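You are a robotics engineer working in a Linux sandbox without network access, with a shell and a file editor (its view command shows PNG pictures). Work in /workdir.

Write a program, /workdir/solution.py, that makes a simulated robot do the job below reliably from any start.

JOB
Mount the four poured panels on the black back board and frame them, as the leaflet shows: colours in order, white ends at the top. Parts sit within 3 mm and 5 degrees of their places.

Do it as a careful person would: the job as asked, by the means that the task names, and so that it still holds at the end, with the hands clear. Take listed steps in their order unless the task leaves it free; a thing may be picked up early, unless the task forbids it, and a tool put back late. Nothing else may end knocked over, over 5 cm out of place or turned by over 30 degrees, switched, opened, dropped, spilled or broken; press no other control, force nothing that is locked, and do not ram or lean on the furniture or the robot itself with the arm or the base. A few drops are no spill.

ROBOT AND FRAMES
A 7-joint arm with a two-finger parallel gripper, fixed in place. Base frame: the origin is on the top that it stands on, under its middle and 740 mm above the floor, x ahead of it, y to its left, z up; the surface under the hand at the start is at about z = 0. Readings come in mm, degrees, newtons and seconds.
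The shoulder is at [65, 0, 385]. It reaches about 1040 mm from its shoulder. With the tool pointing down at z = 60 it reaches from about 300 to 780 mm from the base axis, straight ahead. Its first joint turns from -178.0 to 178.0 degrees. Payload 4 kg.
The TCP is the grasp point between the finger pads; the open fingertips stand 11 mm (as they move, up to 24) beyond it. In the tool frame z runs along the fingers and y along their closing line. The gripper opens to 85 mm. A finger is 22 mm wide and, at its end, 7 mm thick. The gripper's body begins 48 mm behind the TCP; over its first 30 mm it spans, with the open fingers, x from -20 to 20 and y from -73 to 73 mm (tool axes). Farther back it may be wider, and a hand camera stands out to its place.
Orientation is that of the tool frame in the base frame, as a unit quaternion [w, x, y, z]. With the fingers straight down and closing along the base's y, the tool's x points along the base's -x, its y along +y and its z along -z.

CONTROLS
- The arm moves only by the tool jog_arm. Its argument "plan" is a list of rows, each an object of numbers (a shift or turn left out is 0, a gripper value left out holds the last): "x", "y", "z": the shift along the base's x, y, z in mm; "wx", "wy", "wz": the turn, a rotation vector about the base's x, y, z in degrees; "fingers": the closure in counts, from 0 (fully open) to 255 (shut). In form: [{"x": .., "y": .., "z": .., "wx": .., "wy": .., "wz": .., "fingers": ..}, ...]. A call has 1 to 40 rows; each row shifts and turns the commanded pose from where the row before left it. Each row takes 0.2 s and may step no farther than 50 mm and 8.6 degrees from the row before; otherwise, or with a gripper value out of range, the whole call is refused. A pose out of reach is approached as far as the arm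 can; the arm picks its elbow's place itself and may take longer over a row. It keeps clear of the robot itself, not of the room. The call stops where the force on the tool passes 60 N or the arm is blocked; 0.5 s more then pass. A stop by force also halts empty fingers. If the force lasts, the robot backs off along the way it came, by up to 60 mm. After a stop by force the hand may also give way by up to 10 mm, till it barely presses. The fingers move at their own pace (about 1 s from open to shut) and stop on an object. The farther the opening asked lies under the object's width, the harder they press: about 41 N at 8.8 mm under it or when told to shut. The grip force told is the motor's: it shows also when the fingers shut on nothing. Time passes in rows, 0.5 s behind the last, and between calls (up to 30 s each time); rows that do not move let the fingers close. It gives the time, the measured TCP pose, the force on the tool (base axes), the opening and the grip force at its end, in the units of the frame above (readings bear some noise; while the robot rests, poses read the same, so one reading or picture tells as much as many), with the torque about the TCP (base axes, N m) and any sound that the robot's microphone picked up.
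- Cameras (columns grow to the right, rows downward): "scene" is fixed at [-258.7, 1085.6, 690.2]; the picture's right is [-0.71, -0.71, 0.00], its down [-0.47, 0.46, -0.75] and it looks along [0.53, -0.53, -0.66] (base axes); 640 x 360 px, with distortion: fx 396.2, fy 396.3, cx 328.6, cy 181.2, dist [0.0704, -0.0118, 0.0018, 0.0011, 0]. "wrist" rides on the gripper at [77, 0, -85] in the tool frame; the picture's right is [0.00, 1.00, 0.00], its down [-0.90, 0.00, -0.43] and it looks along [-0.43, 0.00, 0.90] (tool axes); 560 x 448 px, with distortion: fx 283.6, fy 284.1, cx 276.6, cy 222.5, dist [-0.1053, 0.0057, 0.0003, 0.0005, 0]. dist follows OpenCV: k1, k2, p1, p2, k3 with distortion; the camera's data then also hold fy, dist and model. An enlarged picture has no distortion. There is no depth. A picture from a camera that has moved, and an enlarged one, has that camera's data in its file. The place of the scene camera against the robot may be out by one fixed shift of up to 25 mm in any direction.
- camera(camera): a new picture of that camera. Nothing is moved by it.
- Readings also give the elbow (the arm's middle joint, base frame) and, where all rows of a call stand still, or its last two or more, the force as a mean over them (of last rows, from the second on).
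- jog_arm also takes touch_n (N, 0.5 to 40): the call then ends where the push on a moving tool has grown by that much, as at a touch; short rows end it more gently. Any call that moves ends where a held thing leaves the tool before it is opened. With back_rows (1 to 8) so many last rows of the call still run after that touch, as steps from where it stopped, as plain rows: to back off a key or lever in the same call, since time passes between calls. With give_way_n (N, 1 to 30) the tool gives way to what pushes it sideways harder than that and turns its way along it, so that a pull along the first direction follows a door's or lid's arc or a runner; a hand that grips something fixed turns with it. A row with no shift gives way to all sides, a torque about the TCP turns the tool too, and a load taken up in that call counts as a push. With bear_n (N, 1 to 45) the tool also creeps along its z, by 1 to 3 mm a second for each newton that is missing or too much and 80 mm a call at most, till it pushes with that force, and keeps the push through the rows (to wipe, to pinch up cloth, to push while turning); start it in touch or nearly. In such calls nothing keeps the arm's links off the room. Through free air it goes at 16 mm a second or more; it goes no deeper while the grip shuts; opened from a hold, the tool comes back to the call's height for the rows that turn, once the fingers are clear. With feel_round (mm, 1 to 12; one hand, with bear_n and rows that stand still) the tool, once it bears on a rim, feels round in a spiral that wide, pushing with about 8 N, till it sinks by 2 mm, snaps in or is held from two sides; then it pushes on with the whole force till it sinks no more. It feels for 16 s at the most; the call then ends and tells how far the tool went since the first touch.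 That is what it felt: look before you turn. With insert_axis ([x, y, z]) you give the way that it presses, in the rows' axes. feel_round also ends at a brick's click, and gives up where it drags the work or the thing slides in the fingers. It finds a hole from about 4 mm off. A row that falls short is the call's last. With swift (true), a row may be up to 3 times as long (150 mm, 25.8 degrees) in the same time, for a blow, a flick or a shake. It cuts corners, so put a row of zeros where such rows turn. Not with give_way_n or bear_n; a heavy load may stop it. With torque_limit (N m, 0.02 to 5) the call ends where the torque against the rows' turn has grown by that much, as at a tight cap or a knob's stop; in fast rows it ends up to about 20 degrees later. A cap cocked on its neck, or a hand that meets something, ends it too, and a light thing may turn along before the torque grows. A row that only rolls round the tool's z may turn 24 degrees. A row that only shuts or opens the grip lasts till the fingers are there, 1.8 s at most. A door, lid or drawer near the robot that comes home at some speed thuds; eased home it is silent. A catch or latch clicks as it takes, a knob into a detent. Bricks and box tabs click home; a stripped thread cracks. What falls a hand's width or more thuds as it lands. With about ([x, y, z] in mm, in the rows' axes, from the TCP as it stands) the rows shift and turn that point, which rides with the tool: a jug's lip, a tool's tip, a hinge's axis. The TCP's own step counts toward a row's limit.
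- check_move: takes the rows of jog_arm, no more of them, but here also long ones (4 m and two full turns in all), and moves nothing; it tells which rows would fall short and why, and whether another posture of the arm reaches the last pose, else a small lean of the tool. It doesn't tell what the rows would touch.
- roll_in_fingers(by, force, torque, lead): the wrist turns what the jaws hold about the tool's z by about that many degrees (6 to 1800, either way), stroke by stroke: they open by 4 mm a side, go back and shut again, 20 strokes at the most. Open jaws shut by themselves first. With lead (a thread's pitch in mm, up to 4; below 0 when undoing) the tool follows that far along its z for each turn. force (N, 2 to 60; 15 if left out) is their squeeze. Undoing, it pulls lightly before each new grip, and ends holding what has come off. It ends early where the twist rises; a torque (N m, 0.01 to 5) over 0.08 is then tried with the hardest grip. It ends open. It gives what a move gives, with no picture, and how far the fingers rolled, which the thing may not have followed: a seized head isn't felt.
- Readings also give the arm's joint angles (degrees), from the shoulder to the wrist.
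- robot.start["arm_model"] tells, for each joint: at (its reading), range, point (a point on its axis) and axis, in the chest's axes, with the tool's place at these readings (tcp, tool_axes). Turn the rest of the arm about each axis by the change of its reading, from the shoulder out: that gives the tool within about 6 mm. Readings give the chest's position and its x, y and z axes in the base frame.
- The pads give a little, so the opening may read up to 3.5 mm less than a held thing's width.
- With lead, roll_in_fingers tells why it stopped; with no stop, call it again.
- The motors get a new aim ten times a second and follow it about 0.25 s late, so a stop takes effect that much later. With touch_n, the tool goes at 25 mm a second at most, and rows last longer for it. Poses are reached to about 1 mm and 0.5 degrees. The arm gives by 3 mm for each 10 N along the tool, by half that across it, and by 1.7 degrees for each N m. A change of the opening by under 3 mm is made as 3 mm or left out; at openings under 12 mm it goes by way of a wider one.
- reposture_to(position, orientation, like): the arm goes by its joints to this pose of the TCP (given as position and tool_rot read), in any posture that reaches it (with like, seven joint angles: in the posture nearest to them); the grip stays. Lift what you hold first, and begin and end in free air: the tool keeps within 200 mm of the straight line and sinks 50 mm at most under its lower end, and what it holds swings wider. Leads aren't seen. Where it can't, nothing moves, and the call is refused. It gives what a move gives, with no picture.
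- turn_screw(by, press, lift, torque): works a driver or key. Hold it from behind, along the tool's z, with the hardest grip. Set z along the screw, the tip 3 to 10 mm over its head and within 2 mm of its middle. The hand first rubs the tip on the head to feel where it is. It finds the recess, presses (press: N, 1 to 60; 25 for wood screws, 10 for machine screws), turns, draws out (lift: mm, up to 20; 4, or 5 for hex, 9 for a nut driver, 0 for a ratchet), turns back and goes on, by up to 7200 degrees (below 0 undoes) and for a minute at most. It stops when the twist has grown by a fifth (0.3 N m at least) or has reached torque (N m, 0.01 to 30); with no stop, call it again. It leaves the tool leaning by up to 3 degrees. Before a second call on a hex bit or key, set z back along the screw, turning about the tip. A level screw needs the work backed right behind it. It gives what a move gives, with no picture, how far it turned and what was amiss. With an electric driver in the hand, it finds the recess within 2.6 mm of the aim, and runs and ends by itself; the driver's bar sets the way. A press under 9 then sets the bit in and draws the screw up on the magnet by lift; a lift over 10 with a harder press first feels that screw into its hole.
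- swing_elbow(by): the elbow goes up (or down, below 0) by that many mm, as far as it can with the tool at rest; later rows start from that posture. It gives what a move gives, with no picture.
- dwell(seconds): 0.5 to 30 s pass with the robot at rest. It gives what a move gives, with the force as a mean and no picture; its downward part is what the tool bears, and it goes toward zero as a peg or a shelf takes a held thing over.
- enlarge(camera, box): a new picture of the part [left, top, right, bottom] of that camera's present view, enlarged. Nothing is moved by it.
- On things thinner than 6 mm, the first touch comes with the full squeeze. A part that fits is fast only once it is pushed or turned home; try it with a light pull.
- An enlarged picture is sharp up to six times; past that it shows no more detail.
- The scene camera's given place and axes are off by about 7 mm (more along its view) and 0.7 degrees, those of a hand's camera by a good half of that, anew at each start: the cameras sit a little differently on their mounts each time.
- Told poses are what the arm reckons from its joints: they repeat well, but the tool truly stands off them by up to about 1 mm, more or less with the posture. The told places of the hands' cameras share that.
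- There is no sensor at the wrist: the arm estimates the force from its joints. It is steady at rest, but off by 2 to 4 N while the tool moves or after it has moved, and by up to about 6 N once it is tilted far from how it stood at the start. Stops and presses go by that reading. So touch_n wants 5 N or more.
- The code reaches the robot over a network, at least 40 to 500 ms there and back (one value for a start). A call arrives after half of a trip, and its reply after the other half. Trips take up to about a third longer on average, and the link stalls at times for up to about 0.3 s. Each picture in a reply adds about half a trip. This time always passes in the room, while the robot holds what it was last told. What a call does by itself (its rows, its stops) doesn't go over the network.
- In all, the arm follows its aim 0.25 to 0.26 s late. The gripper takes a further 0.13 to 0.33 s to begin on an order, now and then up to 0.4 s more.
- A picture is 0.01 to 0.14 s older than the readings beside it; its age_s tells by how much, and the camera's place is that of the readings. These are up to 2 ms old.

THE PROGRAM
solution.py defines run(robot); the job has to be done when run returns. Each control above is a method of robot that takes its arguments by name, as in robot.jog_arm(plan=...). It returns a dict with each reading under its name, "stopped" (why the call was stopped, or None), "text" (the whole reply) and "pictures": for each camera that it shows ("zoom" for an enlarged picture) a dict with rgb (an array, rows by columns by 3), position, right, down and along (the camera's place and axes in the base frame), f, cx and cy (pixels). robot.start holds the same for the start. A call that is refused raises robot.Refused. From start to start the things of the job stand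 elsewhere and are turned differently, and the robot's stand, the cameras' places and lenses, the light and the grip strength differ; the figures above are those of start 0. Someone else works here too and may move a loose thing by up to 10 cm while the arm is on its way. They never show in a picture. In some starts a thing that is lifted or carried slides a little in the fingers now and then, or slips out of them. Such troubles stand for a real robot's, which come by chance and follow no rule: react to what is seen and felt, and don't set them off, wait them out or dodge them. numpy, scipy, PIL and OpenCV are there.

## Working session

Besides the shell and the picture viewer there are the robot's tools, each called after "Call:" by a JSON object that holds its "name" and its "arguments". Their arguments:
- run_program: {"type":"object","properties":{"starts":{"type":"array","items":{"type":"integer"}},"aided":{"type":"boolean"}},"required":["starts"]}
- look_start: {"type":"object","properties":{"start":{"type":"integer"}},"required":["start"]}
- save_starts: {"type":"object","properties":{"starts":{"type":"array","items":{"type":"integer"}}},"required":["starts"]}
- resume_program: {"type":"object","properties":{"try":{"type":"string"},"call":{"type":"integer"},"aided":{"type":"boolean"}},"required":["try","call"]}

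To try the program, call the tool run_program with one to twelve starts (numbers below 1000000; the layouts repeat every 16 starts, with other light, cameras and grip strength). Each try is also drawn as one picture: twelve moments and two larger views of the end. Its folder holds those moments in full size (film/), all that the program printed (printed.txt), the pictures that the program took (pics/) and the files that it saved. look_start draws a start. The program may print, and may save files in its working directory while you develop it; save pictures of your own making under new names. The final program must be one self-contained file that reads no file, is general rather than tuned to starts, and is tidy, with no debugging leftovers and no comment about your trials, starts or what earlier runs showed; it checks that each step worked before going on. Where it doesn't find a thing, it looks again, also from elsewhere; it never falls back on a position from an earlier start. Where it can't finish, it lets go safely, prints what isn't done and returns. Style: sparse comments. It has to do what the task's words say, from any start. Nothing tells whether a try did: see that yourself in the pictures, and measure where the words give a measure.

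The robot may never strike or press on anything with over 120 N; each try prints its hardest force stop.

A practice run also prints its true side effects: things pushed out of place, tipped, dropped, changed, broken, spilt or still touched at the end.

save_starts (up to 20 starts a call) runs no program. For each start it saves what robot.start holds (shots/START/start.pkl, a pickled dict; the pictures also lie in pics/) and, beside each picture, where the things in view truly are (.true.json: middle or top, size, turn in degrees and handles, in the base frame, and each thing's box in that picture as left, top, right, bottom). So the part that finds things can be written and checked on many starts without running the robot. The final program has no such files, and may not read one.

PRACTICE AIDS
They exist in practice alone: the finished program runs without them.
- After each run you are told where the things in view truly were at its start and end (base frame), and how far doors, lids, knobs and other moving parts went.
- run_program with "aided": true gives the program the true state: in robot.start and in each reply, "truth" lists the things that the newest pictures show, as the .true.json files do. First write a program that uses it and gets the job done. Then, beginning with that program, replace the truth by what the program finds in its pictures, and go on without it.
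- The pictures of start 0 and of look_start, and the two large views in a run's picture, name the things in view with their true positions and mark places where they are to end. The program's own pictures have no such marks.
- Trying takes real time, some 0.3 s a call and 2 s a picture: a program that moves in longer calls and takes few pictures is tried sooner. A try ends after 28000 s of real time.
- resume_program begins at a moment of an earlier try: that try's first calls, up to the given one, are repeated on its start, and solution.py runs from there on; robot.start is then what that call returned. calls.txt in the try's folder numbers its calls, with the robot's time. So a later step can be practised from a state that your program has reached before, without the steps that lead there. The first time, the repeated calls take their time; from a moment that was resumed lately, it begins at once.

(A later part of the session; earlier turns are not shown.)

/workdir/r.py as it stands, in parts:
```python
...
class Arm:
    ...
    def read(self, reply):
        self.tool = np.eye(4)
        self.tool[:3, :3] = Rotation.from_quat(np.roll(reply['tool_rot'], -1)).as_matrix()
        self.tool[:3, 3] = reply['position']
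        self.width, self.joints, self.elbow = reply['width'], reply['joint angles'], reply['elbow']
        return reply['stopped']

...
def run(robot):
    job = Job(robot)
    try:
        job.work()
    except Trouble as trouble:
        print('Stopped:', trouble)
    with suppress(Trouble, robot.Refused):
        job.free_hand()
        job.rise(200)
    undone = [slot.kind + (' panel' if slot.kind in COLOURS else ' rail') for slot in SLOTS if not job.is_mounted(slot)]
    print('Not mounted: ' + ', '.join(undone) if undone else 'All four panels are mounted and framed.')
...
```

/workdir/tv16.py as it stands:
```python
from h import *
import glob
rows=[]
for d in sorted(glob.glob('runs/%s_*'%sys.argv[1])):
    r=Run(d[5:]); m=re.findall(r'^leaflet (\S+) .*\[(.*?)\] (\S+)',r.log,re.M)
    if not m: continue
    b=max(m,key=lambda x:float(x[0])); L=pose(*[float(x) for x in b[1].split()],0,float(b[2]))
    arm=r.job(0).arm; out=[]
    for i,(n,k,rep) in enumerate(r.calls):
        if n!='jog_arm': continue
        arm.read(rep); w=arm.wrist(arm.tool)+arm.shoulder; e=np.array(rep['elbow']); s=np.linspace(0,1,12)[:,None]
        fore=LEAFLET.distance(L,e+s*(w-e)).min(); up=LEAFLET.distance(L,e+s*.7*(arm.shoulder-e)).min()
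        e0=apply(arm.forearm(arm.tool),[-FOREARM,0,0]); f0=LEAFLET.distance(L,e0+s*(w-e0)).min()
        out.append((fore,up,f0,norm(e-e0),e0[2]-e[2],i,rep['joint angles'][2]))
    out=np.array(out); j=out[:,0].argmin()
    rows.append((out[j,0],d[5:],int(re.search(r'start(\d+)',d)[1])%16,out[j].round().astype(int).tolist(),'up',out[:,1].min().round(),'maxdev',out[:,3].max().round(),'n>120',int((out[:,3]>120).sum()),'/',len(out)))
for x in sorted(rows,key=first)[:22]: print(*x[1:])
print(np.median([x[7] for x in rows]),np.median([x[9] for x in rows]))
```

Call:
{"name": "run_program", "arguments": {"starts": [1000,1001,1002,1003,1004,1005,1006,1007,1008,1009,1010,1011]}}

```text
start 1000: the program ran to its end; ended at 507 s after 306 calls; force stops 0; side effects: none; picture: runs/040_start1000/film.png
truly, at the start (base frame, mm): black back board middle [311.0, 447.0, 10.0], turned -175.0 degrees; long oak rail middle [676.0, 500.0, 20.0], turned -90.0 degrees; long oak rail middle [568.0, 500.0, 20.0], turned -90.0 degrees; short oak rail middle [622.0, 500.0, 20.0], turned 90.0 degrees; short oak rail middle [496.0, 494.0, 20.0], turned -90.0 degrees; teal poured panel middle [-23.0, 419.0, 17.0], turned 2.0 degrees; purple poured panel middle [112.0, 636.0, 17.0], turned 66.0 degrees; pink poured panel middle [-44.0, 563.0, 17.0], turned 108.0 degrees; gold poured panel middle [47.0, 420.0, 17.0], turned 5.0 degrees; picture leaflet middle [402.0, 203.0, 133.0], turned 175.0 degrees; panel board middle [24.0, 501.0, 5.0], turned -178.0 degrees; rail board middle [595.0, 500.0, 5.0], turned 180.0 degrees
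truly, at the end (base frame, mm): black back board middle [312.0, 447.0, 10.0], turned -175.0 degrees; long oak rail middle [305.0, 534.0, 22.0], turned -176.0 degrees; long oak rail middle [319.0, 360.0, 22.0], turned 5.0 degrees; short oak rail middle [186.0, 437.0, 22.0], turned -85.0 degrees; short oak rail middle [439.0, 458.0, 22.0], turned 95.0 degrees; teal poured panel middle [396.0, 453.0, 19.0], turned -175.0 degrees; purple poured panel middle [340.0, 449.0, 19.0], turned -175.0 degrees; pink poured panel middle [284.0, 445.0, 19.0], turned -175.0 degrees; gold poured panel middle [229.0, 440.0, 19.0], turned -175.0 degrees; picture leaflet middle [402.0, 203.0, 133.0], turned 175.0 degrees; panel board middle [24.0, 501.0, 5.0], turned -178.0 degrees; rail board middle [595.0, 500.0, 5.0], turned 180.0 degrees
truly, parts that move: medium pump slides from 0 (shut) to 18 (open) mm: -0 at the start, -0 to -0 on the way, -0 at the end; gold bottle lid turns from 0 (shut) to 150 (open) degrees: 0 at the start, 0 to 0 on the way, 0 at the end; berry bottle lid turns from 0 (shut) to 150 (open) degrees: 0 at the start, 0 to 0 on the way, 0 at the end
All four panels are mounted and framed.

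start 1001: the program ran to its end; ended at 593 s after 326 calls; force stops 0; side effects: none; picture: runs/040_start1001/film.png
truly, at the start (base frame, mm): black back board middle [303.0, 450.0, 10.0], turned -177.0 degrees; long oak rail middle [674.0, 491.0, 20.0], turned -89.0 degrees; long oak rail middle [566.0, 490.0, 20.0], turned -89.0 degrees; short oak rail middle [620.0, 491.0, 20.0], turned 91.0 degrees; short oak rail middle [487.0, 457.0, 20.0], turned -100.0 degrees; teal poured panel middle [-2.0, 423.0, 17.0], turned 15.0 degrees; purple poured panel middle [129.0, 639.0, 17.0], turned 103.0 degrees; pink poured panel middle [-59.0, 618.0, 17.0], turned 89.0 degrees; gold poured panel middle [75.0, 420.0, 17.0], turned 180.0 degrees; picture leaflet middle [388.0, 176.0, 133.0], turned 172.0 degrees; rail board middle [593.0, 490.0, 5.0], turned -179.0 degrees
truly, at the end (base frame, mm): black back board middle [304.0, 451.0, 10.0], turned -177.0 degrees; long oak rail middle [299.0, 538.0, 22.0], turned -177.0 degrees; long oak rail middle [309.0, 364.0, 22.0], turned 3.0 degrees; short oak rail middle [177.0, 443.0, 22.0], turned -87.0 degrees; short oak rail middle [431.0, 458.0, 22.0], turned 93.0 degrees; teal poured panel middle [387.0, 455.0, 19.0], turned -177.0 degrees; purple poured panel middle [332.0, 452.0, 19.0], turned -177.0 degrees; pink poured panel middle [276.0, 449.0, 19.0], turned -176.0 degrees; gold poured panel middle [220.0, 446.0, 19.0], turned -177.0 degrees; picture leaflet middle [388.0, 176.0, 133.0], turned 172.0 degrees; panel board middle [25.0, 500.0, 5.0], turned 180.0 degrees; rail board middle [593.0, 490.0, 5.0], turned -179.0 degrees
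truly, parts that move: medium pump slides from 0 (shut) to 18 (open) mm: -0 at the start, -0 to -0 on the way, -0 at the end; gold bottle lid turns from 0 (shut) to 150 (open) degrees: 0 at the start, 0 to 0 on the way, 0 at the end; berry bottle lid turns from 0 (shut) to 150 (open) degrees: 0 at the start, 0 to 0 on the way, 0 at the end
All four panels are mounted and framed.

start 1002: the program ran to its end; ended at 447 s after 319 calls; force stops 0; side effects: none; picture: runs/040_start1002/film.png
truly, at the start (base frame, mm): black back board middle [504.0, 290.0, 10.0], turned 159.0 degrees; long oak rail middle [543.0, -76.0, 20.0], turned -167.0 degrees; long oak rail middle [480.0, 39.0, 20.0], turned -179.0 degrees; short oak rail middle [493.0, -15.0, 20.0], turned 1.0 degrees; short oak rail middle [479.0, 93.0, 20.0], turned -179.0 degrees; teal poured panel middle [420.0, 625.0, 17.0], turned -90.0 degrees; purple poured panel middle [631.0, 506.0, 17.0], turned 3.0 degrees; pink poured panel middle [581.0, 660.0, 17.0], turned 125.0 degrees; gold poured panel middle [420.0, 525.0, 17.0], turned 90.0 degrees; rail board middle [480.0, 12.0, 5.0], turned 91.0 degrees
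truly, at the end (base frame, mm): black back board middle [505.0, 289.0, 10.0], turned 159.0 degrees; long oak rail middle [536.0, 370.0, 22.0], turned 159.0 degrees; long oak rail middle [473.0, 208.0, 22.0], turned -21.0 degrees; short oak rail middle [387.0, 335.0, 22.0], turned -112.0 degrees; short oak rail middle [623.0, 243.0, 22.0], turned 69.0 degrees; teal poured panel middle [583.0, 258.0, 19.0], turned 159.0 degrees; purple poured panel middle [531.0, 279.0, 19.0], turned 159.0 degrees; pink poured panel middle [479.0, 299.0, 19.0], turned 159.0 degrees; gold poured panel middle [427.0, 319.0, 19.0], turned 159.0 degrees; picture leaflet middle [205.0, 398.0, 133.0], turned 88.0 degrees; rail board middle [480.0, 12.0, 5.0], turned 91.0 degrees; panel board middle [500.0, 575.0, 5.0], turned 90.0 degrees
truly, parts that move: gold bottle lid turns from 0 (shut) to 150 (open) degrees: 0 at the start, 0 to 0 on the way, 0 at the end; berry bottle lid turns from 0 (shut) to 150 (open) degrees: 0 at the start, 0 to 0 on the way, 0 at the end
All four panels are mounted and framed.

start 1003: the program ran to its end; ended at 668 s after 492 calls; force stops 0; side effects: none; picture: runs/040_start1003/film.png
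truly, at the start (base frame, mm): black back board middle [444.0, 294.0, 10.0], turned 93.0 degrees; long oak rail middle [449.0, -76.0, 20.0], turned 178.0 degrees; long oak rail middle [485.0, 30.0, 20.0], turned -171.0 degrees; short oak rail middle [450.0, -22.0, 20.0], turned -2.0 degrees; short oak rail middle [453.0, 86.0, 20.0], turned 178.0 degrees; teal poured panel middle [361.0, 640.0, 17.0], turned 85.0 degrees; purple poured panel middle [585.0, 513.0, 17.0], turned 178.0 degrees; pink poured panel middle [530.0, 686.0, 17.0], turned -88.0 degrees; gold poured panel middle [376.0, 496.0, 17.0], turned -98.0 degrees; rail board middle [451.0, 5.0, 5.0], turned 88.0 degrees
truly, at the end (base frame, mm): black back board middle [443.0, 293.0, 10.0], turned 92.0 degrees; long oak rail middle [356.0, 290.0, 22.0], turned -88.0 degrees; long oak rail middle [530.0, 296.0, 22.0], turned 92.0 degrees; short oak rail middle [438.0, 420.0, 22.0], turned -178.0 degrees; short oak rail middle [448.0, 166.0, 22.0], turned 3.0 degrees; teal poured panel middle [446.0, 210.0, 19.0], turned 92.0 degrees; purple poured panel middle [444.0, 265.0, 19.0], turned 92.0 degrees; pink poured panel middle [442.0, 321.0, 19.0], turned 93.0 degrees; gold poured panel middle [440.0, 377.0, 19.0], turned 92.0 degrees; picture leaflet middle [139.0, 413.0, 133.0], turned 97.0 degrees; panel board middle [450.0, 575.0, 5.0], turned 90.0 degrees; rail board middle [451.0, 5.0, 5.0], turned 88.0 degrees
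truly, parts that move: gold bottle lid turns from 0 (shut) to 150 (open) degrees: 0 at the start, 0 to 0 on the way, 0 at the end; berry bottle lid turns from 0 (shut) to 150 (open) degrees: 0 at the start, 0 to 0 on the way, 0 at the end; violet bottle lid turns from 0 (shut) to 150 (open) degrees: 0 at the start, 0 to 0 on the way, 0 at the end
All four panels are mounted and framed.

start 1004: the program ran to its end; ended at 393 s after 295 calls; force stops 0; side effects: none; picture: runs/040_start1004/film.png
truly, at the start (base frame, mm): black back board middle [370.0, 340.0, 10.0], turned 90.0 degrees; long oak rail middle [424.0, -22.0, 20.0], turned 5.0 degrees; long oak rail middle [404.0, 95.0, 20.0], turned -180.0 degrees; short oak rail middle [404.0, 41.0, 20.0], turned 0.0 degrees; short oak rail middle [445.0, 135.0, 20.0], turned 0.0 degrees; teal poured panel middle [302.0, 673.0, 17.0], turned -85.0 degrees; purple poured panel middle [538.0, 585.0, 17.0], turned 7.0 degrees; pink poured panel middle [489.0, 719.0, 17.0], turned 109.0 degrees; gold poured panel middle [326.0, 571.0, 17.0], turned -161.0 degrees; rail board middle [404.0, 68.0, 5.0], turned 90.0 degrees
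truly, at the end (base frame, mm): black back board middle [370.0, 339.0, 10.0], turned 90.0 degrees; long oak rail middle [457.0, 339.0, 22.0], turned 90.0 degrees; long oak rail middle [283.0, 338.0, 22.0], turned -90.0 degrees; short oak rail middle [370.0, 212.0, 22.0], turned 0.0 degrees; short oak rail middle [370.0, 465.0, 22.0], turned -180.0 degrees; teal poured panel middle [370.0, 255.0, 19.0], turned 90.0 degrees; purple poured panel middle [370.0, 310.0, 19.0], turned 90.0 degrees; pink poured panel middle [370.0, 366.0, 19.0], turned 90.0 degrees; gold poured panel middle [370.0, 422.0, 19.0], turned 90.0 degrees; picture leaflet middle [93.0, 378.0, 133.0], turned 92.0 degrees; panel board middle [386.0, 630.0, 5.0], turned 95.0 degrees; rail board middle [404.0, 68.0, 5.0], turned 90.0 degrees
truly, parts that move: berry bottle lid turns from 0 (shut) to 150 (open) degrees: 0 at the start, 0 to 0 on the way, 0 at the end; gold bottle lid turns from 0 (shut) to 150 (open) degrees: 0 at the start, 0 to 0 on the way, 0 at the end; violet bottle lid turns from 0 (shut) to 150 (open) degrees: 0 at the start, 0 to 0 on the way, 0 at the end
All four panels are mounted and framed.

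start 1005: the program ran to its end; ended at 503 s after 349 calls; force stops 0; side effects: none; picture: runs/040_start1005/film.png
truly, at the start (base frame, mm): black back board middle [309.0, 471.0, 10.0], turned -83.0 degrees; long oak rail middle [675.0, 504.0, 20.0], turned 100.0 degrees; long oak rail middle [557.0, 512.0, 20.0], turned -91.0 degrees; short oak rail middle [611.0, 511.0, 20.0], turned 89.0 degrees; short oak rail middle [503.0, 513.0, 20.0], turned -91.0 degrees; teal poured panel middle [-50.0, 401.0, 17.0], turned -3.0 degrees; purple poured panel middle [124.0, 626.0, 17.0], turned 170.0 degrees; pink poured panel middle [6.0, 616.0, 17.0], turned -154.0 degrees; gold poured panel middle [97.0, 421.0, 17.0], turned -176.0 degrees; panel board middle [41.0, 497.0, 5.0], turned -176.0 degrees; picture leaflet middle [431.0, 172.0, 133.0], turned -173.0 degrees; rail board middle [584.0, 512.0, 5.0], turned 179.0 degrees
truly, at the end (base frame, mm): black back board middle [309.0, 472.0, 10.0], turned -83.0 degrees; long oak rail middle [222.0, 461.0, 22.0], turned -83.0 degrees; long oak rail middle [395.0, 482.0, 22.0], turned 97.0 degrees; short oak rail middle [324.0, 346.0, 22.0], turned 7.0 degrees; short oak rail middle [293.0, 597.0, 22.0], turned -173.0 degrees; teal poured panel middle [298.0, 555.0, 19.0], turned -83.0 degrees; purple poured panel middle [305.0, 499.0, 19.0], turned -83.0 degrees; pink poured panel middle [312.0, 444.0, 19.0], turned -83.0 degrees; gold poured panel middle [318.0, 389.0, 19.0], turned -83.0 degrees; picture leaflet middle [431.0, 172.0, 133.0], turned -173.0 degrees; rail board middle [584.0, 512.0, 5.0], turned 179.0 degrees; panel board middle [41.0, 497.0, 5.0], turned -176.0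 degrees
truly, parts that move: medium pump slides from 0 (shut) to 18 (open) mm: -0 at the start, -0 to -0 on the way, -0 at the end; berry bottle lid turns from 0 (shut) to 150 (open) degrees: 0 at the start, 0 to 0 on the way, 0 at the end; gold bottle lid turns from 0 (shut) to 150 (open) degrees: 0 at the start, 0 to 0 on the way, 0 at the end
All four panels are mounted and framed.

start 1006: the program ran to its end; ended at 354 s after 279 calls; force stops 0; side effects: none; picture: runs/040_start1006/film.png
truly, at the start (base frame, mm): black back board middle [518.0, 161.0, 10.0], turned -159.0 degrees; long oak rail middle [761.0, -124.0, 20.0], turned -135.0 degrees; long oak rail middle [684.0, -48.0, 20.0], turned -135.0 degrees; short oak rail middle [701.0, -120.0, 20.0], turned 48.0 degrees; short oak rail middle [677.0, 56.0, 20.0], turned 58.0 degrees; teal poured panel middle [191.0, 314.0, 17.0], turned -48.0 degrees; purple poured panel middle [417.0, 342.0, 17.0], turned -39.0 degrees; pink poured panel middle [329.0, 477.0, 17.0], turned 132.0 degrees; gold poured panel middle [265.0, 221.0, 17.0], turned 135.0 degrees; picture leaflet middle [376.0, -131.0, 133.0], turned 134.0 degrees; rail board middle [704.0, -67.0, 5.0], turned 135.0 degrees
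truly, at the end (base frame, mm): black back board middle [518.0, 161.0, 10.0], turned -159.0 degrees; long oak rail middle [487.0, 243.0, 22.0], turned -159.0 degrees; long oak rail middle [549.0, 80.0, 22.0], turned 21.0 degrees; short oak rail middle [400.0, 117.0, 22.0], turned -69.0 degrees; short oak rail middle [637.0, 206.0, 22.0], turned 111.0 degrees; teal poured panel middle [597.0, 191.0, 19.0], turned -159.0 degrees; purple poured panel middle [544.0, 171.0, 19.0], turned -159.0 degrees; pink poured panel middle [492.0, 152.0, 19.0], turned -159.0 degrees; gold poured panel middle [440.0, 131.0, 19.0], turned -159.0 degrees; picture leaflet middle [376.0, -131.0, 133.0], turned 134.0 degrees; rail board middle [704.0, -67.0, 5.0], turned 135.0 degrees; panel board middle [283.0, 331.0, 5.0], turned 132.0 degrees
truly, parts that move: medium pump slides from 0 (shut) to 18 (open) mm: -0 at the start, -0 to -0 on the way, -0 at the end; gold bottle lid turns from 0 (shut) to 150 (open) degrees: 0 at the start, 0 to 0 on the way, 0 at the end; berry bottle lid turns from 0 (shut) to 150 (open) degrees: 0 at the start, 0 to 0 on the way, 0 at the end
All four panels are mounted and framed.

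start 1007: the program ran to its end; ended at 401 s after 289 calls; force stops 0; side effects: none; picture: runs/040_start1007/film.png
truly, at the start (base frame, mm): black back board middle [395.0, 277.0, 10.0], turned 179.0 degrees; long oak rail middle [400.0, -76.0, 20.0], turned 180.0 degrees; long oak rail middle [400.0, 32.0, 20.0], turned 180.0 degrees; short oak rail middle [400.0, -22.0, 20.0], turned 0.0 degrees; short oak rail middle [363.0, 111.0, 20.0], turned 19.0 degrees; teal poured panel middle [309.0, 602.0, 17.0], turned -84.0 degrees; purple poured panel middle [540.0, 529.0, 17.0], turned -4.0 degrees; pink poured panel middle [468.0, 652.0, 17.0], turned 83.0 degrees; gold poured panel middle [298.0, 478.0, 17.0], turned -91.0 degrees; rail board middle [400.0, 5.0, 5.0], turned 90.0 degrees
truly, at the end (base frame, mm): black back board middle [397.0, 277.0, 10.0], turned 179.0 degrees; long oak rail middle [398.0, 364.0, 22.0], turned 179.0 degrees; long oak rail middle [396.0, 190.0, 22.0], turned -1.0 degrees; short oak rail middle [270.0, 279.0, 22.0], turned -91.0 degrees; short oak rail middle [524.0, 276.0, 22.0], turned 89.0 degrees; teal poured panel middle [481.0, 275.0, 19.0], turned 179.0 degrees; purple poured panel middle [426.0, 277.0, 19.0], turned 179.0 degrees; pink poured panel middle [369.0, 277.0, 19.0], turned 179.0 degrees; gold poured panel middle [313.0, 278.0, 19.0], turned 179.0 degrees; picture leaflet middle [104.0, 379.0, 133.0], turned 90.0 degrees; rail board middle [400.0, 5.0, 5.0], turned 90.0 degrees; panel board middle [394.0, 561.0, 5.0], turned 96.0 degrees
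truly, parts that move: gold bottle lid turns from 0 (shut) to 150 (open) degrees: 0 at the start, 0 to 0 on the way, 0 at the end; berry bottle lid turns from 0 (shut) to 150 (open) degrees: 0 at the start, 0 to 0 on the way, 0 at the end
All four panels are mounted and framed.

start 1008: the program ran to its end; ended at 531 s after 318 calls; force stops 0; side effects: none; picture: runs/040_start1008/film.png
truly, at the start (base frame, mm): black back board middle [287.0, 504.0, 10.0], turned -82.0 degrees; long oak rail middle [664.0, 516.0, 20.0], turned -79.0 degrees; long oak rail middle [558.0, 495.0, 20.0], turned -79.0 degrees; short oak rail middle [611.0, 506.0, 20.0], turned 101.0 degrees; short oak rail middle [482.0, 507.0, 20.0], turned -61.0 degrees; teal poured panel middle [-25.0, 420.0, 17.0], turned 0.0 degrees; purple poured panel middle [89.0, 650.0, 17.0], turned 69.0 degrees; pink poured panel middle [-69.0, 635.0, 17.0], turned 131.0 degrees; gold poured panel middle [54.0, 427.0, 17.0], turned 10.0 degrees; picture leaflet middle [406.0, 177.0, 133.0], turned 172.0 degrees; rail board middle [584.0, 500.0, 5.0], turned -169.0 degrees
truly, at the end (base frame, mm): black back board middle [286.0, 506.0, 10.0], turned -82.0 degrees; long oak rail middle [200.0, 494.0, 22.0], turned -82.0 degrees; long oak rail middle [373.0, 518.0, 22.0], turned 98.0 degrees; short oak rail middle [304.0, 381.0, 22.0], turned 8.0 degrees; short oak rail middle [269.0, 632.0, 22.0], turned -172.0 degrees; teal poured panel middle [274.0, 589.0, 19.0], turned -82.0 degrees; purple poured panel middle [283.0, 534.0, 19.0], turned -82.0 degrees; pink poured panel middle [290.0, 479.0, 19.0], turned -82.0 degrees; gold poured panel middle [298.0, 423.0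, 19.0], turned -82.0 degrees; picture leaflet middle [406.0, 177.0, 133.0], turned 172.0 degrees; rail board middle [584.0, 500.0, 5.0], turned -169.0 degrees; panel board middle [25.0, 500.0, 5.0], turned 180.0 degrees
truly, parts that move: medium pump slides from 0 (shut) to 18 (open) mm: -0 at the start, -0 to -0 on the way, -0 at the end; gold bottle lid turns from 0 (shut) to 150 (open) degrees: 0 at the start, 0 to 0 on the way, 0 at the end; berry bottle lid turns from 0 (shut) to 150 (open) degrees: 0 at the start, 0 to 0 on the way, 0 at the end
All four panels are mounted and framed.

start 1009: the program ran to its end; ended at 506 s after 331 calls; force stops 0; side effects: none; picture: runs/040_start1009/film.png
truly, at the start (base frame, mm): black back board middle [305.0, 527.0, 10.0], turned 178.0 degrees; long oak rail middle [680.0, 517.0, 20.0], turned -90.0 degrees; long oak rail middle [551.0, 489.0, 20.0], turned 89.0 degrees; short oak rail middle [625.0, 501.0, 20.0], turned 87.0 degrees; short oak rail middle [501.0, 530.0, 20.0], turned 88.0 degrees; teal poured panel middle [-55.0, 443.0, 17.0], turned 98.0 degrees; purple poured panel middle [88.0, 672.0, 14.0], turned -86.0 degrees; pink poured panel middle [-64.0, 577.0, 17.0], turned -8.0 degrees; gold poured panel middle [79.0, 398.0, 17.0], turned 15.0 degrees; picture leaflet middle [405.0, 185.0, 133.0], turned -178.0 degrees; panel board middle [29.0, 501.0, 5.0], turned 179.0 degrees
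truly, at the end (base frame, mm): black back board middle [306.0, 527.0, 10.0], turned 178.0 degrees; long oak rail middle [309.0, 614.0, 22.0], turned 178.0 degrees; long oak rail middle [303.0, 440.0, 22.0], turned -2.0 degrees; short oak rail middle [179.0, 531.0, 22.0], turned -92.0 degrees; short oak rail middle [433.0, 523.0, 22.0], turned 88.0 degrees; teal poured panel middle [390.0, 523.0, 19.0], turned 178.0 degrees; purple poured panel middle [334.0, 526.0, 19.0], turned 178.0 degrees; pink poured panel middle [278.0, 527.0, 19.0], turned 178.0 degrees; gold poured panel middle [223.0, 529.0, 19.0], turned 178.0 degrees; panel board middle [29.0, 501.0, 5.0], turned 179.0 degrees; picture leaflet middle [405.0, 185.0, 133.0], turned -178.0 degrees; rail board middle [599.0, 517.0, 5.0], turned 180.0 degrees
truly, parts that move: gold bottle lid turns from 0 (shut) to 150 (open) degrees: 0 at the start, 0 to 0 on the way, 0 at the end; berry bottle lid turns from 0 (shut) to 150 (open) degrees: 0 at the start, 0 to 0 on the way, 0 at the end
All four panels are mounted and framed.

start 1010: the program ran to its end; ended at 401 s after 305 calls; force stops 0; side effects: none; picture: runs/040_start1010/film.png
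truly, at the start (base frame, mm): black back board middle [495.0, 123.0, 10.0], turned 134.0 degrees; long oak rail middle [802.0, -83.0, 20.0], turned -136.0 degrees; long oak rail middle [684.0, -48.0, 20.0], turned -135.0 degrees; short oak rail middle [723.0, -86.0, 20.0], turned 45.0 degrees; short oak rail middle [646.0, -10.0, 20.0], turned -135.0 degrees; teal poured panel middle [187.0, 373.0, 17.0], turned 165.0 degrees; purple poured panel middle [455.0, 356.0, 17.0], turned -64.0 degrees; pink poured panel middle [324.0, 477.0, 17.0], turned -32.0 degrees; gold poured panel middle [310.0, 262.0, 17.0], turned 59.0 degrees; rail board middle [704.0, -67.0, 5.0], turned 135.0 degrees; picture leaflet middle [356.0, -171.0, 133.0], turned 139.0 degrees; panel board middle [300.0, 336.0, 5.0], turned 135.0 degrees
truly, at the end (base frame, mm): black back board middle [495.0, 122.0, 10.0], turned 134.0 degrees; long oak rail middle [557.0, 183.0, 22.0], turned 134.0 degrees; long oak rail middle [433.0, 62.0, 22.0], turned -46.0 degrees; short oak rail middle [407.0, 214.0, 22.0], turned -136.0 degrees; short oak rail middle [584.0, 32.0, 22.0], turned 44.0 degrees; teal poured panel middle [553.0, 62.0, 19.0], turned 134.0 degrees; purple poured panel middle [515.0, 102.0, 19.0], turned 134.0 degrees; pink poured panel middle [476.0, 142.0, 19.0], turned 134.0 degrees; gold poured panel middle [437.0, 182.0, 19.0], turned 134.0 degrees; picture leaflet middle [356.0, -171.0, 133.0], turned 139.0 degrees; panel board middle [300.0, 336.0, 5.0], turned 135.0 degrees; rail board middle [704.0, -67.0, 5.0], turned 135.0 degrees
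truly, parts that move: gold bottle lid turns from 0 (shut) to 150 (open) degrees: 0 at the start, 0 to 0 on the way, 0 at the end; berry bottle lid turns from 0 (shut) to 150 (open) degrees: 0 at the start, 0 to 0 on the way, 0 at the end
All four panels are mounted and framed.

start 1011: the program ran to its end; ended at 509 s after 336 calls; force stops 0; side effects: none; picture: runs/040_start1011/film.png
truly, at the start (base frame, mm): black back board middle [405.0, 350.0, 10.0], turned 166.0 degrees; long oak rail middle [398.0, -15.0, 20.0], turned 177.0 degrees; long oak rail middle [383.0, 86.0, 20.0], turned 178.0 degrees; short oak rail middle [381.0, 32.0, 20.0], turned -2.0 degrees; short oak rail middle [389.0, 161.0, 20.0], turned 159.0 degrees; teal poured panel middle [320.0, 675.0, 17.0], turned -90.0 degrees; purple poured panel middle [480.0, 575.0, 17.0], turned 90.0 degrees; pink poured panel middle [520.0, 711.0, 17.0], turned 32.0 degrees; gold poured panel middle [320.0, 575.0, 17.0], turned 90.0 degrees; rail board middle [382.0, 59.0, 5.0], turned 88.0 degrees
truly, at the end (base frame, mm): black back board middle [406.0, 350.0, 10.0], turned 166.0 degrees; long oak rail middle [427.0, 434.0, 22.0], turned 166.0 degrees; long oak rail middle [385.0, 265.0, 22.0], turned -14.0 degrees; short oak rail middle [529.0, 319.0, 22.0], turned 75.0 degrees; short oak rail middle [283.0, 381.0, 22.0], turned -104.0 degrees; teal poured panel middle [487.0, 329.0, 19.0], turned 166.0 degrees; purple poured panel middle [434.0, 343.0, 19.0], turned 166.0 degrees; pink poured panel middle [379.0, 357.0, 19.0], turned 165.0 degrees; gold poured panel middle [325.0, 370.0, 19.0], turned 166.0 degrees; picture leaflet middle [96.0, 370.0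, 133.0], turned 90.0 degrees; rail board middle [382.0, 59.0, 5.0], turned 88.0 degrees; panel board middle [400.0, 625.0, 5.0], turned 90.0 degrees
truly, parts that move: gold bottle lid turns from 0 (shut) to 150 (open) degrees: 0 at the start, 0 to 0 on the way, 0 at the end; berry bottle lid turns from 0 (shut) to 150 (open) degrees: 0 at the start, 0 to 0 on the way, 0 at the end; violet bottle lid turns from 0 (shut) to 150 (open) degrees: 0 at the start, 0 to 0 on the way, 0 at the end
All four panels are mounted and framed.
```

```bash
cd /workdir; cat sm.sh; for d in runs/040_*; do echo "== $d"; grep -h "TROUBLE\|SLID" $d/log.txt | cut -c1-130; done; python3 tv16.py 040
```

```text
#!/bin/bash
# summary of runs: sm.sh 011
for d in runs/$1_*; do echo "== $d $(grep -c '^   #' $d/log.txt) calls; pushes $(grep -c '^push' $d/log.txt); sights $(grep -c '^miss' $d/log.txt); insp $(grep '^inspect' $d/log.txt | tail -8 | sed 's/.*error \([0-9.]*\).*/\1/' | tr '\n' ' ')"; awk '/^=====/{k=$2} /^TROUBLE|^grasp False|^set_down|Error|out of reach|heard|^roll_over|^push.*height ([4-9]|1[0-9])\./{print "   " k ": " substr($0,1,'${2:-130}')}' $d/log.txt | head -${3:-14}; done
== runs/040_start1000
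== runs/040_start1001
TROUBLE the part has been moved
== runs/040_start1002
TROUBLE the part has been moved
== runs/040_start1003
TROUBLE stopped in row 7: the held thing left the tool; the commanded pose is now the measured one
TROUBLE stopped in row 5: the held thing left the tool; the commanded pose is now the measured one
TROUBLE stopped in row 5: the held thing left the tool; the commanded pose is now the measured one
hold 0.58 steady 0.57 sunk 0.55 SLID [ 1.07 -0.04  9.91  0.08  7.84  0.72]
TROUBLE stopped in row 2: the held thing left the tool; the commanded pose is now the measured one
hold 0.57 steady 0.56 sunk 0.56 SLID [11.1   0.65 -0.29  0.    0.09 -0.37]
TROUBLE stopped in row 5: the held thing left the tool; the commanded pose is now the measured one
TROUBLE stopped in row 5: the held thing left the tool; the commanded pose is now the measured one
== runs/040_start1004
TROUBLE the part has been moved
== runs/040_start1005
TROUBLE stopped in row 10: the held thing left the tool; the commanded pose is now the measured one
TROUBLE stopped in row 5: the held thing left the tool; the commanded pose is now the measured one
== runs/040_start1006
== runs/040_start1007
== runs/040_start1008
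TROUBLE stopped in row 5: the held thing left the tool; the commanded pose is now the measured one
== runs/040_start1009
hold 0.89 steady 0.71 sunk 0.86 kept 0.14 SLID [ 0.09  0.07 -4.31  0.   -0.59  0.07]
hold 0.67 steady 0.57 sunk 0.48 kept 0.52 SLID [ 0.35  0.05 -4.72 -0.01 -5.11 -0.01]
== runs/040_start1010
hold 0.93 steady 0.59 sunk 0.90 kept 0.29 SLID [-0.01  0.06 -3.54  0.    0.2  -0.08]
TROUBLE stopped in row 5: the held thing left the tool; the commanded pose is now the measured one
== runs/040_start1011
hold 0.49 steady 0.31 sunk 0.16 SLID [13.79  2.45 -8.51  0.29  9.39  6.84]
hold 0.61 steady 0.30 sunk 0.18 SLID [ 1.53  0.69 -1.17 -0.59 -2.69  7.45]
hold 0.91 steady 0.75 sunk 0.88 kept 0.22 SLID [ 0.12 -0.11 -4.14  0.    0.24 -0.22]
TROUBLE stopped in row 5: the held thing left the tool; the commanded pose is now the measured one
TROUBLE the part has been moved
040_start1003 11 [91, 140, 123, 105, 32, 129, 37] up 121.0 maxdev 184.0 n>120 29 / 287
040_start1009 1 [105, 133, 124, 44, 7, 227, -18] up 133.0 maxdev 171.0 n>120 19 / 186
040_start1000 8 [110, 141, 133, 53, 11, 193, -22] up 140.0 maxdev 183.0 n>120 19 / 172
040_start1002 10 [116, 154, 136, 90, 23, 71, 34] up 139.0 maxdev 178.0 n>120 20 / 179
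040_start1001 9 [117, 131, 162, 87, 35, 187, -46] up 131.0 maxdev 167.0 n>120 29 / 184
040_start1011 3 [124, 140, 198, 184, 78, 111, 52] up 140.0 maxdev 185.0 n>120 9 / 193
040_start1004 12 [154, 155, 184, 123, 33, 95, 34] up 132.0 maxdev 128.0 n>120 12 / 167
040_start1005 13 [157, 138, 192, 64, 17, 211, -30] up 138.0 maxdev 161.0 n>120 27 / 199
040_start1007 15 [163, 156, 192, 99, 25, 98, 33] up 135.0 maxdev 142.0 n>120 15 / 164
040_start1006 14 [175, 139, 208, 70, 20, 182, -34] up 139.0 maxdev 158.0 n>120 15 / 157
040_start1008 0 [178, 141, 200, 50, 10, 172, -23] up 141.0 maxdev 110.0 n>120 0 / 179
040_start1010 2 [260, 153, 256, 6, -1, 182, 5] up 153.0 maxdev 146.0 n>120 14 / 172
164.0 17.0
```

```bash
cd /workdir && grep -n "=====\|TROUBLE\|^grasp\|^find\|^refind\|^hold\|push plan\|^spot" runs/040_start1003/log.txt | cut -c1-140 | awk 'NR<110' | grep -v "kept" | head -80
```

```text
64:===== teal
70:find teal grade 0.86 [362.56 640.24  16.53] yaw 174.5 slope 0.0
73:grasp mount (180.00, 0.00, 5.00, 0.00, 0.00, 3.00) opening 56.50 cost 9 slack 3 roll -72 margin 3
89:hold 0.80 steady 0.80 sunk 0.81  [-0.18 -1.1  -0.09  0.    0.05 -0.38]
115:===== purple
121:find purple grade 0.88 [586.19 513.21  17.18] yaw -92.4 slope 0.0
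124:grasp mount (180.00, 0.00, 10.00, 0.00, 0.00, 3.00) opening 56.50 cost 12 slack 7 roll 47 margin 7
140:hold 0.75 steady 0.75 sunk 0.47  [ 0.04  0.84  0.45 -0.   -0.01  0.02]
143:TROUBLE stopped in row 7: the held thing left the tool; the commanded pose is now the measured one
158:find purple grade 0.72 [534.77 431.47  23.74] yaw -124.3 slope 14.3
168:refind purple grade 0.77 [534.77 431.58  24.43] yaw -124.3 slope 13.6
171:grasp mount (180.00, 0.00, 0.00, 0.00, 0.00, 3.00) opening 56.50 cost 2 slack 64 roll 7 margin 64
187:hold 0.88 steady 0.88 sunk 0.87  [-0.56 -0.33  0.24 -0.    0.03  0.06]
234:===== pink
240:find pink grade 0.88 [531.22 686.27  17.07] yaw 1.6 slope 0.0
243:grasp bring nearer (0.00, 0.00, 50.00, 0.00, 10.00, 2.50) opening 65.50 cost 43 slack 13 roll -59 margin 13
259:hold 0.87 steady 0.87 sunk 0.88  [ 1.51  0.72 -0.1  -0.    0.02 -0.19]
260:spot cost 13 [450.85 555.77  17.  ] -15.13 bend 64 roll -92 wrist [202.09 621.38 232.27]
276:find pink grade 0.88 [451.71 554.84  16.52] yaw -15.3 slope 0.0
279:grasp mount (180.00, 0.00, 0.00, 0.00, 0.00, 3.00) opening 56.50 cost 5 slack 23 roll 110 margin 23
294:TROUBLE stopped in row 5: the held thing left the tool; the commanded pose is now the measured one
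305:find pink grade 0.89 [452.98 555.84  16.17] yaw -15.3 slope 0.0
308:grasp mount (180.00, 12.00, 0.00, 0.00, 0.00, 3.00) opening 56.50 cost 10 slack 25 roll 109 margin 25
324:hold 0.89 steady 0.89 sunk 0.90  [-0.33  1.06 -0.11 -0.    0.06 -0.18]
370:===== gold
376:find gold grade 0.86 [377.3  496.37  16.83] yaw -8.2 slope 0.0
379:grasp mount (180.00, 0.00, 0.00, 0.00, 0.00, 3.00) opening 56.50 cost 6 slack 113 roll 114 margin 81
395:hold 0.80 steady 0.80 sunk 0.79  [ 0.07  1.06 -0.16  0.    0.01 -0.07]
436:===== long
442:find long grade 0.79 [449.02 -75.36  19.99] yaw -1.7 slope 0.0
447:grasp mount (0.00, 35.00, 0.00, 0.00, 0.00, 3.00) opening 30.80 cost 2 slack 158 roll 8 margin 158
462:TROUBLE stopped in row 5: the held thing left the tool; the commanded pose is now the measured one
473:find long grade 0.78 [449.67 -73.8   19.86] yaw -1.1 slope 0.0
478:grasp mount (0.00, 47.00, 5.00, 0.00, 0.00, 3.00) opening 30.80 cost 12 slack 141 roll 9 margin 141
494:hold 0.58 steady 0.57 sunk 0.55 SLID [ 1.07 -0.04  9.91  0.08  7.84  0.72]
543:===== long
549:find long grade 0.78 [485.17  31.38  20.21] yaw 8.6 slope 0.0
554:grasp mount (0.00, 35.00, 0.00, 0.00, 0.00, 3.00) opening 30.80 cost 6 slack 188 roll 4 margin 188
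570:hold 0.72 steady 0.72 sunk 0.49  [ 0.35  0.67 -0.14 -0.    0.01  0.01]
577:TROUBLE stopped in row 2: the held thing left the tool; the commanded pose is now the measured one
588:find long grade 0.71 [558.91 299.08   8.17] yaw 92.2 slope 90.0
598:refind long grade 0.58 [558.85 298.84   9.29] yaw 92.2 slope 90.2
603:spot cost 13 [586.72 506.1   22.47] 11.87 bend 66 roll -8 wrist [689.96 233.66 188.18]
604:spot cost 13 [561.28 500.75  22.47] 11.87 bend 66 roll -8 wrist [689.96 233.66 188.18]
605:spot cost 13 [535.83 495.4   22.47] 11.87 bend 66 roll -8 wrist [689.96 233.66 188.18]
606:spot cost 25 [581.96 477.15  22.47] -24.13 bend 57 roll -29 wrist [615.35 162.34 180.02]
607:spot cost 14 [553.07 472.02  22.47] -12.13 bend 67 roll -16 wrist [676.6  165.56 180.02]
608:spot cost 14 [527.65 477.49  22.47] -12.13 bend 67 roll -16 wrist [676.6  165.56 180.02]
609:spot cost 24 [589.26 520.53  22.47] 23.87 bend 55 roll -11 wrist [636.73 242.29 180.02]
610:spot cost 24 [573.53 529.99  22.47] 23.87 bend 55 roll -12 wrist [644.78 262.27 180.02]
611:spot cost 24 [549.76 519.47  22.47] 23.87 bend 55 roll -12 wrist [644.78 262.27 180.02]
612:spot cost 8 [586.9   22.42  22.47] 178.31 bend 90 roll -30 wrist [640.4  308.8  188.18]
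613:spot cost 8 [560.91  23.18  22.47] 178.31 bend 90 roll -30 wrist [640.4  308.8  188.18]
614:spot cost 8 [534.92  23.95  22.47] 178.31 bend 90 roll -30 wrist [640.4  308.8  188.18]
615:spot cost 14 [589.65  -2.76  22.47] 154.31 bend 88 roll -39 wrist [645.97 273.83 180.02]
616:grasp bring nearer (180.00, 0.00, 0.00, 5.00, 0.00, 9.30) opening 38.50 cost 30 slack 95 roll 63 margin 95
632:hold 0.57 steady 0.56 sunk 0.56 SLID [11.1   0.65 -0.29  0.    0.09 -0.37]
633:spot cost 35 [491.94  25.23  16.9 ] 178.31 bend 20 roll -5 wrist [500.78  24.66 351.79]
648:find long grade 0.71 [499.4   25.76   7.2 ] yaw 178.3 slope 90.3
657:refind long grade 0.66 [502.71  25.67  17.52] yaw 178.3 slope 89.9
662:spot cost 22 [586.72 506.1   22.47] 11.87 bend 66 roll -8 wrist [689.96 233.66 188.18]
663:spot cost 21 [561.28 500.75  22.47] 11.87 bend 66 roll -8 wrist [689.96 233.66 188.18]
664:spot cost 21 [535.83 495.4   22.47] 11.87 bend 66 roll -8 wrist [689.96 233.66 188.18]
665:spot cost 33 [581.96 477.15  22.47] -24.13 bend 57 roll -29 wrist [615.35 162.34 180.02]
666:spot cost 33 [589.26 520.53  22.47] 23.87 bend 55 roll -11 wrist [636.73 242.29 180.02]
667:spot cost 32 [573.53 529.99  22.47] 23.87 bend 55 roll -12 wrist [644.78 262.27 180.02]
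668:spot cost 32 [549.76 519.47  22.47] 23.87 bend 55 roll -12 wrist [644.78 262.27 180.02]
669:spot cost 3 [586.9   22.42  22.47] 178.31 bend 90 roll -30 wrist [640.4  308.8  188.18]
670:spot cost 2 [560.91  23.18  22.47] 178.31 bend 90 roll -30 wrist [640.4  308.8  188.18]
671:spot cost 1 [534.92  23.95  22.47] 178.31 bend 90 roll -30 wrist [640.4  308.8  188.18]
672:spot cost 8 [589.65  -2.76  22.47] 154.31 bend 88 roll -39 wrist [645.97 273.83 180.02]
673:grasp turn over (180.00, 45.00, 0.00, 0.00, 0.00, 6.20) opening 37.00 cost 3 slack 213 roll -5 margin 213
689:hold 0.77 steady 0.77 sunk 0.76  [-0.13  0.26 -0.6   0.   -0.25 -0.02]
690:spot cost 3 [587.28  22.4   22.47] 178.31 bend 90 roll -30 wrist [639.32 309.49 189.5 ]
718:find long grade 0.79 [586.93  30.    20.08] yaw 178.5 slope 0.0
723:grasp mount (180.00, 35.00, 0.00, 0.00, 0.00, 3.00) opening 30.80 cost 3 slack 139 roll -4 margin 139
739:hold 0.77 steady 0.77 sunk 0.65  [-0.15 -0.84  0.01  0.   -0.   -0.01]
```

```bash
cd /workdir && grep -h -B6 "TROUBLE stopped" runs/040_start1003/log.txt | grep "#.*jog" | cut -c1-130; cat runs/040_start1003/printed.txt | tail -5
```

```text
   #62 jog 1  t 89.50 [586.1, 509.1, 37.9] F [1.4, 0.1, 1.9] w 42.10 27.00 J [34, 79, -25, 37, 20, 58, 39] Ez 464  
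   #63 jog 5  t 91.10 [586.1, 509.2, 69.7] F [0.6, -0.1, -1.1] w 42.10 27.00 J [33, 76, -27, 38, 22, 61, 38] Ez 483  
   #65 jog 12  t 93.10 [502.6, 367.3, 69.8] F [-0.7, 0.8, -0.1] w 29.70 0.90 J [35, 54, -7, 90, 15, 25, -14] Ez 629 stopped in row
   #146 jog 6 {'touch_n': 8} t 191.90 [451.6, 555.9, 36.3] F [-0.3, 0.5, 0.5] w 56.40 0.10 J [41, 81, -46, 42, 50, 69, 90] Ez 452 
   #148 jog 1  t 194.20 [451.4, 556.0, 36.2] F [-0.4, 0.3, 0.4] w 42.10 26.70 J [41, 81, -46, 42, 50, 69, 90] Ez 452  
   #149 jog 5  t 196.00 [451.6, 556.0, 67.2] F [0.3, 0.3, -0.3] w 31.30 0.90 J [41, 79, -49, 43, 51, 72, 90] Ez 468 stopped in row
   #232 jog 6 {'touch_n': 8} t 299.50 [484.8, -76.5, 36.7] F [-0.6, 1.0, 0.8] w 30.80 0.10 J [-16, 52, -8, 109, 20, 19, -10] Ez 64
   #234 jog 1  t 301.00 [484.9, -76.6, 36.8] F [-1.0, 0.9, 0.8] w 16.10 27.10 J [-16, 52, -8, 109, 20, 19, -10] Ez 642  
   #235 jog 5  t 302.50 [484.8, -76.4, 68.0] F [-0.4, 1.4, -0.8] w 0.00 21.50 J [-17, 48, -10, 109, 19, 24, -9] Ez 663 stopped in 
   #292 jog 14  t 378.40 [552.6, 264.3, 70.8] F [0.7, -0.2, 0.3] w 16.10 26.80 J [39, 57, 20, 82, -24, 44, -97] Ez 607  
   #294 jog 2  t 379.60 [531.6, 261.4, 70.7] F [0.5, 0.6, -0.5] w 0.00 20.00 J [40, 55, 19, 87, -25, 41, -97] Ez 618 stopped in ro
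   #402 jog 6 {'touch_n': 8} t 552.50 [452.2, -21.3, 37.5] F [0.5, -0.1, 2.7] w 30.80 0.10 J [-5, 50, -3, 117, 13, 12, -11] Ez 653
   #404 jog 1  t 554.10 [452.3, -21.3, 37.4] F [0.3, 0.1, 2.3] w 16.10 26.90 J [-5, 50, -3, 117, 13, 12, -11] Ez 653  
   #405 jog 5  t 555.70 [452.2, -21.3, 70.2] F [0.0, -0.4, -0.7] w 0.00 22.30 J [-6, 45, -5, 117, 12, 17, -11] Ez 680 stopped in r
   #422 jog 1  t 575.40 [460.9, -18.0, 38.5] F [0.3, 1.2, 2.2] w 16.10 26.60 J [-3, 49, -1, 120, 11, 5, -12] Ez 656  
   #423 jog 5  t 577.00 [461.5, -17.6, 71.6] F [-0.2, 0.7, -1.7] w 16.10 27.00 J [-4, 44, -2, 120, 11, 10, -12] Ez 683  
   #425 jog 7  t 579.10 [459.7, 94.8, 71.6] F [-1.2, -0.6, 1.7] w 0.00 21.10 J [14, 45, 0, 118, 6, 11, -20] Ez 682 stopped in row 
All four panels are mounted and framed.
```

```bash
cd /workdir && python3 - <<'E'
s=open('r.py').read()
s=s.replace("""    except Trouble as trouble:
        print('Stopped:', trouble)""","""    except Exception as error:
        print('Stopped:', error)""")
open('r.py','w').write(s)
E
cat build.sh; ./build.sh final; awk 'length>120{print FILENAME": "FNR": "length}' solution.py; grep -n "DEV\|log(\|open(\|pickle\|print(\|why\|hows\|TODO" solution.py; python3 -m pyflakes solution.py 2>&1 | head; python3 - <<'E'
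import ast,re,collections
src=open('/workdir/solution.py').read(); t=ast.parse(src)
names=collections.Counter(re.findall(r'[A-Za-z_]\w*',src))
defs=set()
for n in ast.walk(t):
    if isinstance(n,(ast.FunctionDef,ast.ClassDef)): defs.add(n.name)
    if isinstance(n,ast.Name) and isinstance(n.ctx,ast.Store): defs.add(n.id)
    if isinstance(n,ast.Attribute) and isinstance(n.ctx,ast.Store): defs.add(n.attr)
    if isinstance(n,ast.arg): defs.add(n.arg)
    if isinstance(n,ast.alias): defs.add(n.asname or n.name)
print('used once:',[d for d in defs if names[d]==1])
for f in ast.walk(t):
    if isinstance(f,ast.FunctionDef):
        st={n.id for n in ast.walk(f) if isinstance(n,ast.Name) and isinstance(n.ctx,ast.Store)}|{a.arg for a in f.args.args}
        ld={n.id for n in ast.walk(f) if isinstance(n,ast.Name) and isinstance(n.ctx,ast.Load)}
        u=st-ld-{'_','self'}
        if u: print(f.name,u)
E
grep -n "#" solution.py | grep -v -- "-----" | cut -c1-150
```

```text
#!/bin/bash
cd /workdir
if [ "$1" = final ]; then cat v.py r.py | grep -v '#DEV$' > solution.py; else cat v.py r.py dev.py > solution.py; fi
python3 -m py_compile solution.py && wc -l solution.py
1681 solution.py
140:# ---------------------------------------------------------------- the kit, as the leaflet shows it
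236:        r, g, b = np.moveaxis(np.log(self.pixels(self.project(points)) + 8), -1, 0)
1118:        """The board as this view shows it, near its known pose or one of the guesses."""
1149:        """Bring the list of loose parts up to date with what a view shows around a point."""
1676:        print('Stopped:', error)
1681:    print('Not mounted: ' + ', '.join(undone) if undone else 'All four panels are mounted and framed.')
python3.13: No module named pyflakes
used once: ['run']
147:PANEL = block(129.5, 41.5, 16)  # its white end is at +x
151:# The leaflet leans back from its front edge and faces +x.
163:# Balls (x, y, z, radius) around the hand, its camera and the wrist.
392:FINE = (2., 1., .5, .3, .2)  # how far an edge may lie off the model, round by round
491:        for kind, place in mounted:  # under a rail, the board's edge is easily taken for the rail's
702:NEAR, FAR = 275., 703.  # distances from shoulder to wrist at which the arm tracks well
728:        self.blocked = []  # where the wrist was when the arm met something
844:Grasp = namedtuple('Grasp', 'hold opening purpose cost')  # `hold` is the tool's pose on the part
846:# In the leaflet's order. The board's y points to the top of the picture.
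851:HOVER = PEG_LENGTH + 6.5  # clears the pegs even if the part has sunk in the fingers
908:        self.optics = {camera: (np.eye(4), (0., 0.)) for camera in ('scene', 'wrist')}  # mount and colour cast
911:        self.loose = []  # poses in the base frame
912:        self.mounted = []  # poses on the board
913:        self.held = None  # pose in the tool frame
914:        self.sighted = None  # the held part's pose in the wrist camera's frame
1061:        # The board has no mark: its top is the side toward the leaflet or, if it lies crosswise, the reader's left.
1221:        if value > .3 and (value < .6 or fallen):  # one view does not tell how a fallen part lies
1258:        if purpose == 'mount':  # a rail's end has to stay in view
1272:            # The gap is that between the part's underside and the higher fingertip.
1442:        slack = 150 if quarter_turns(now) else 25  # to turn it over, the hand may have to lean at either end
1462:            swept[:, 2] = swept[:, 2].clip(min=5)  # it skims the table in any case
1479:                # The arm stays between the trays: nothing is known of the room beyond them.
1493:        self.let_go(self.arm.width + 4, 40 * way_out(self.arm.tool))  # the upper fingertip draws it over
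1520:                        hanging = 0 if self.check_hold(self.view()) else 80  # a part that is not seen may dangle
1556:        out = 2 if slot.kind == 'short' else 0  # past the mitres of the long rails
```

```bash
cd /workdir && cp solution.py final_v13.py && md5sum solution.py
```

```text
931c5375267d449dd957d267456e3203  solution.py
```

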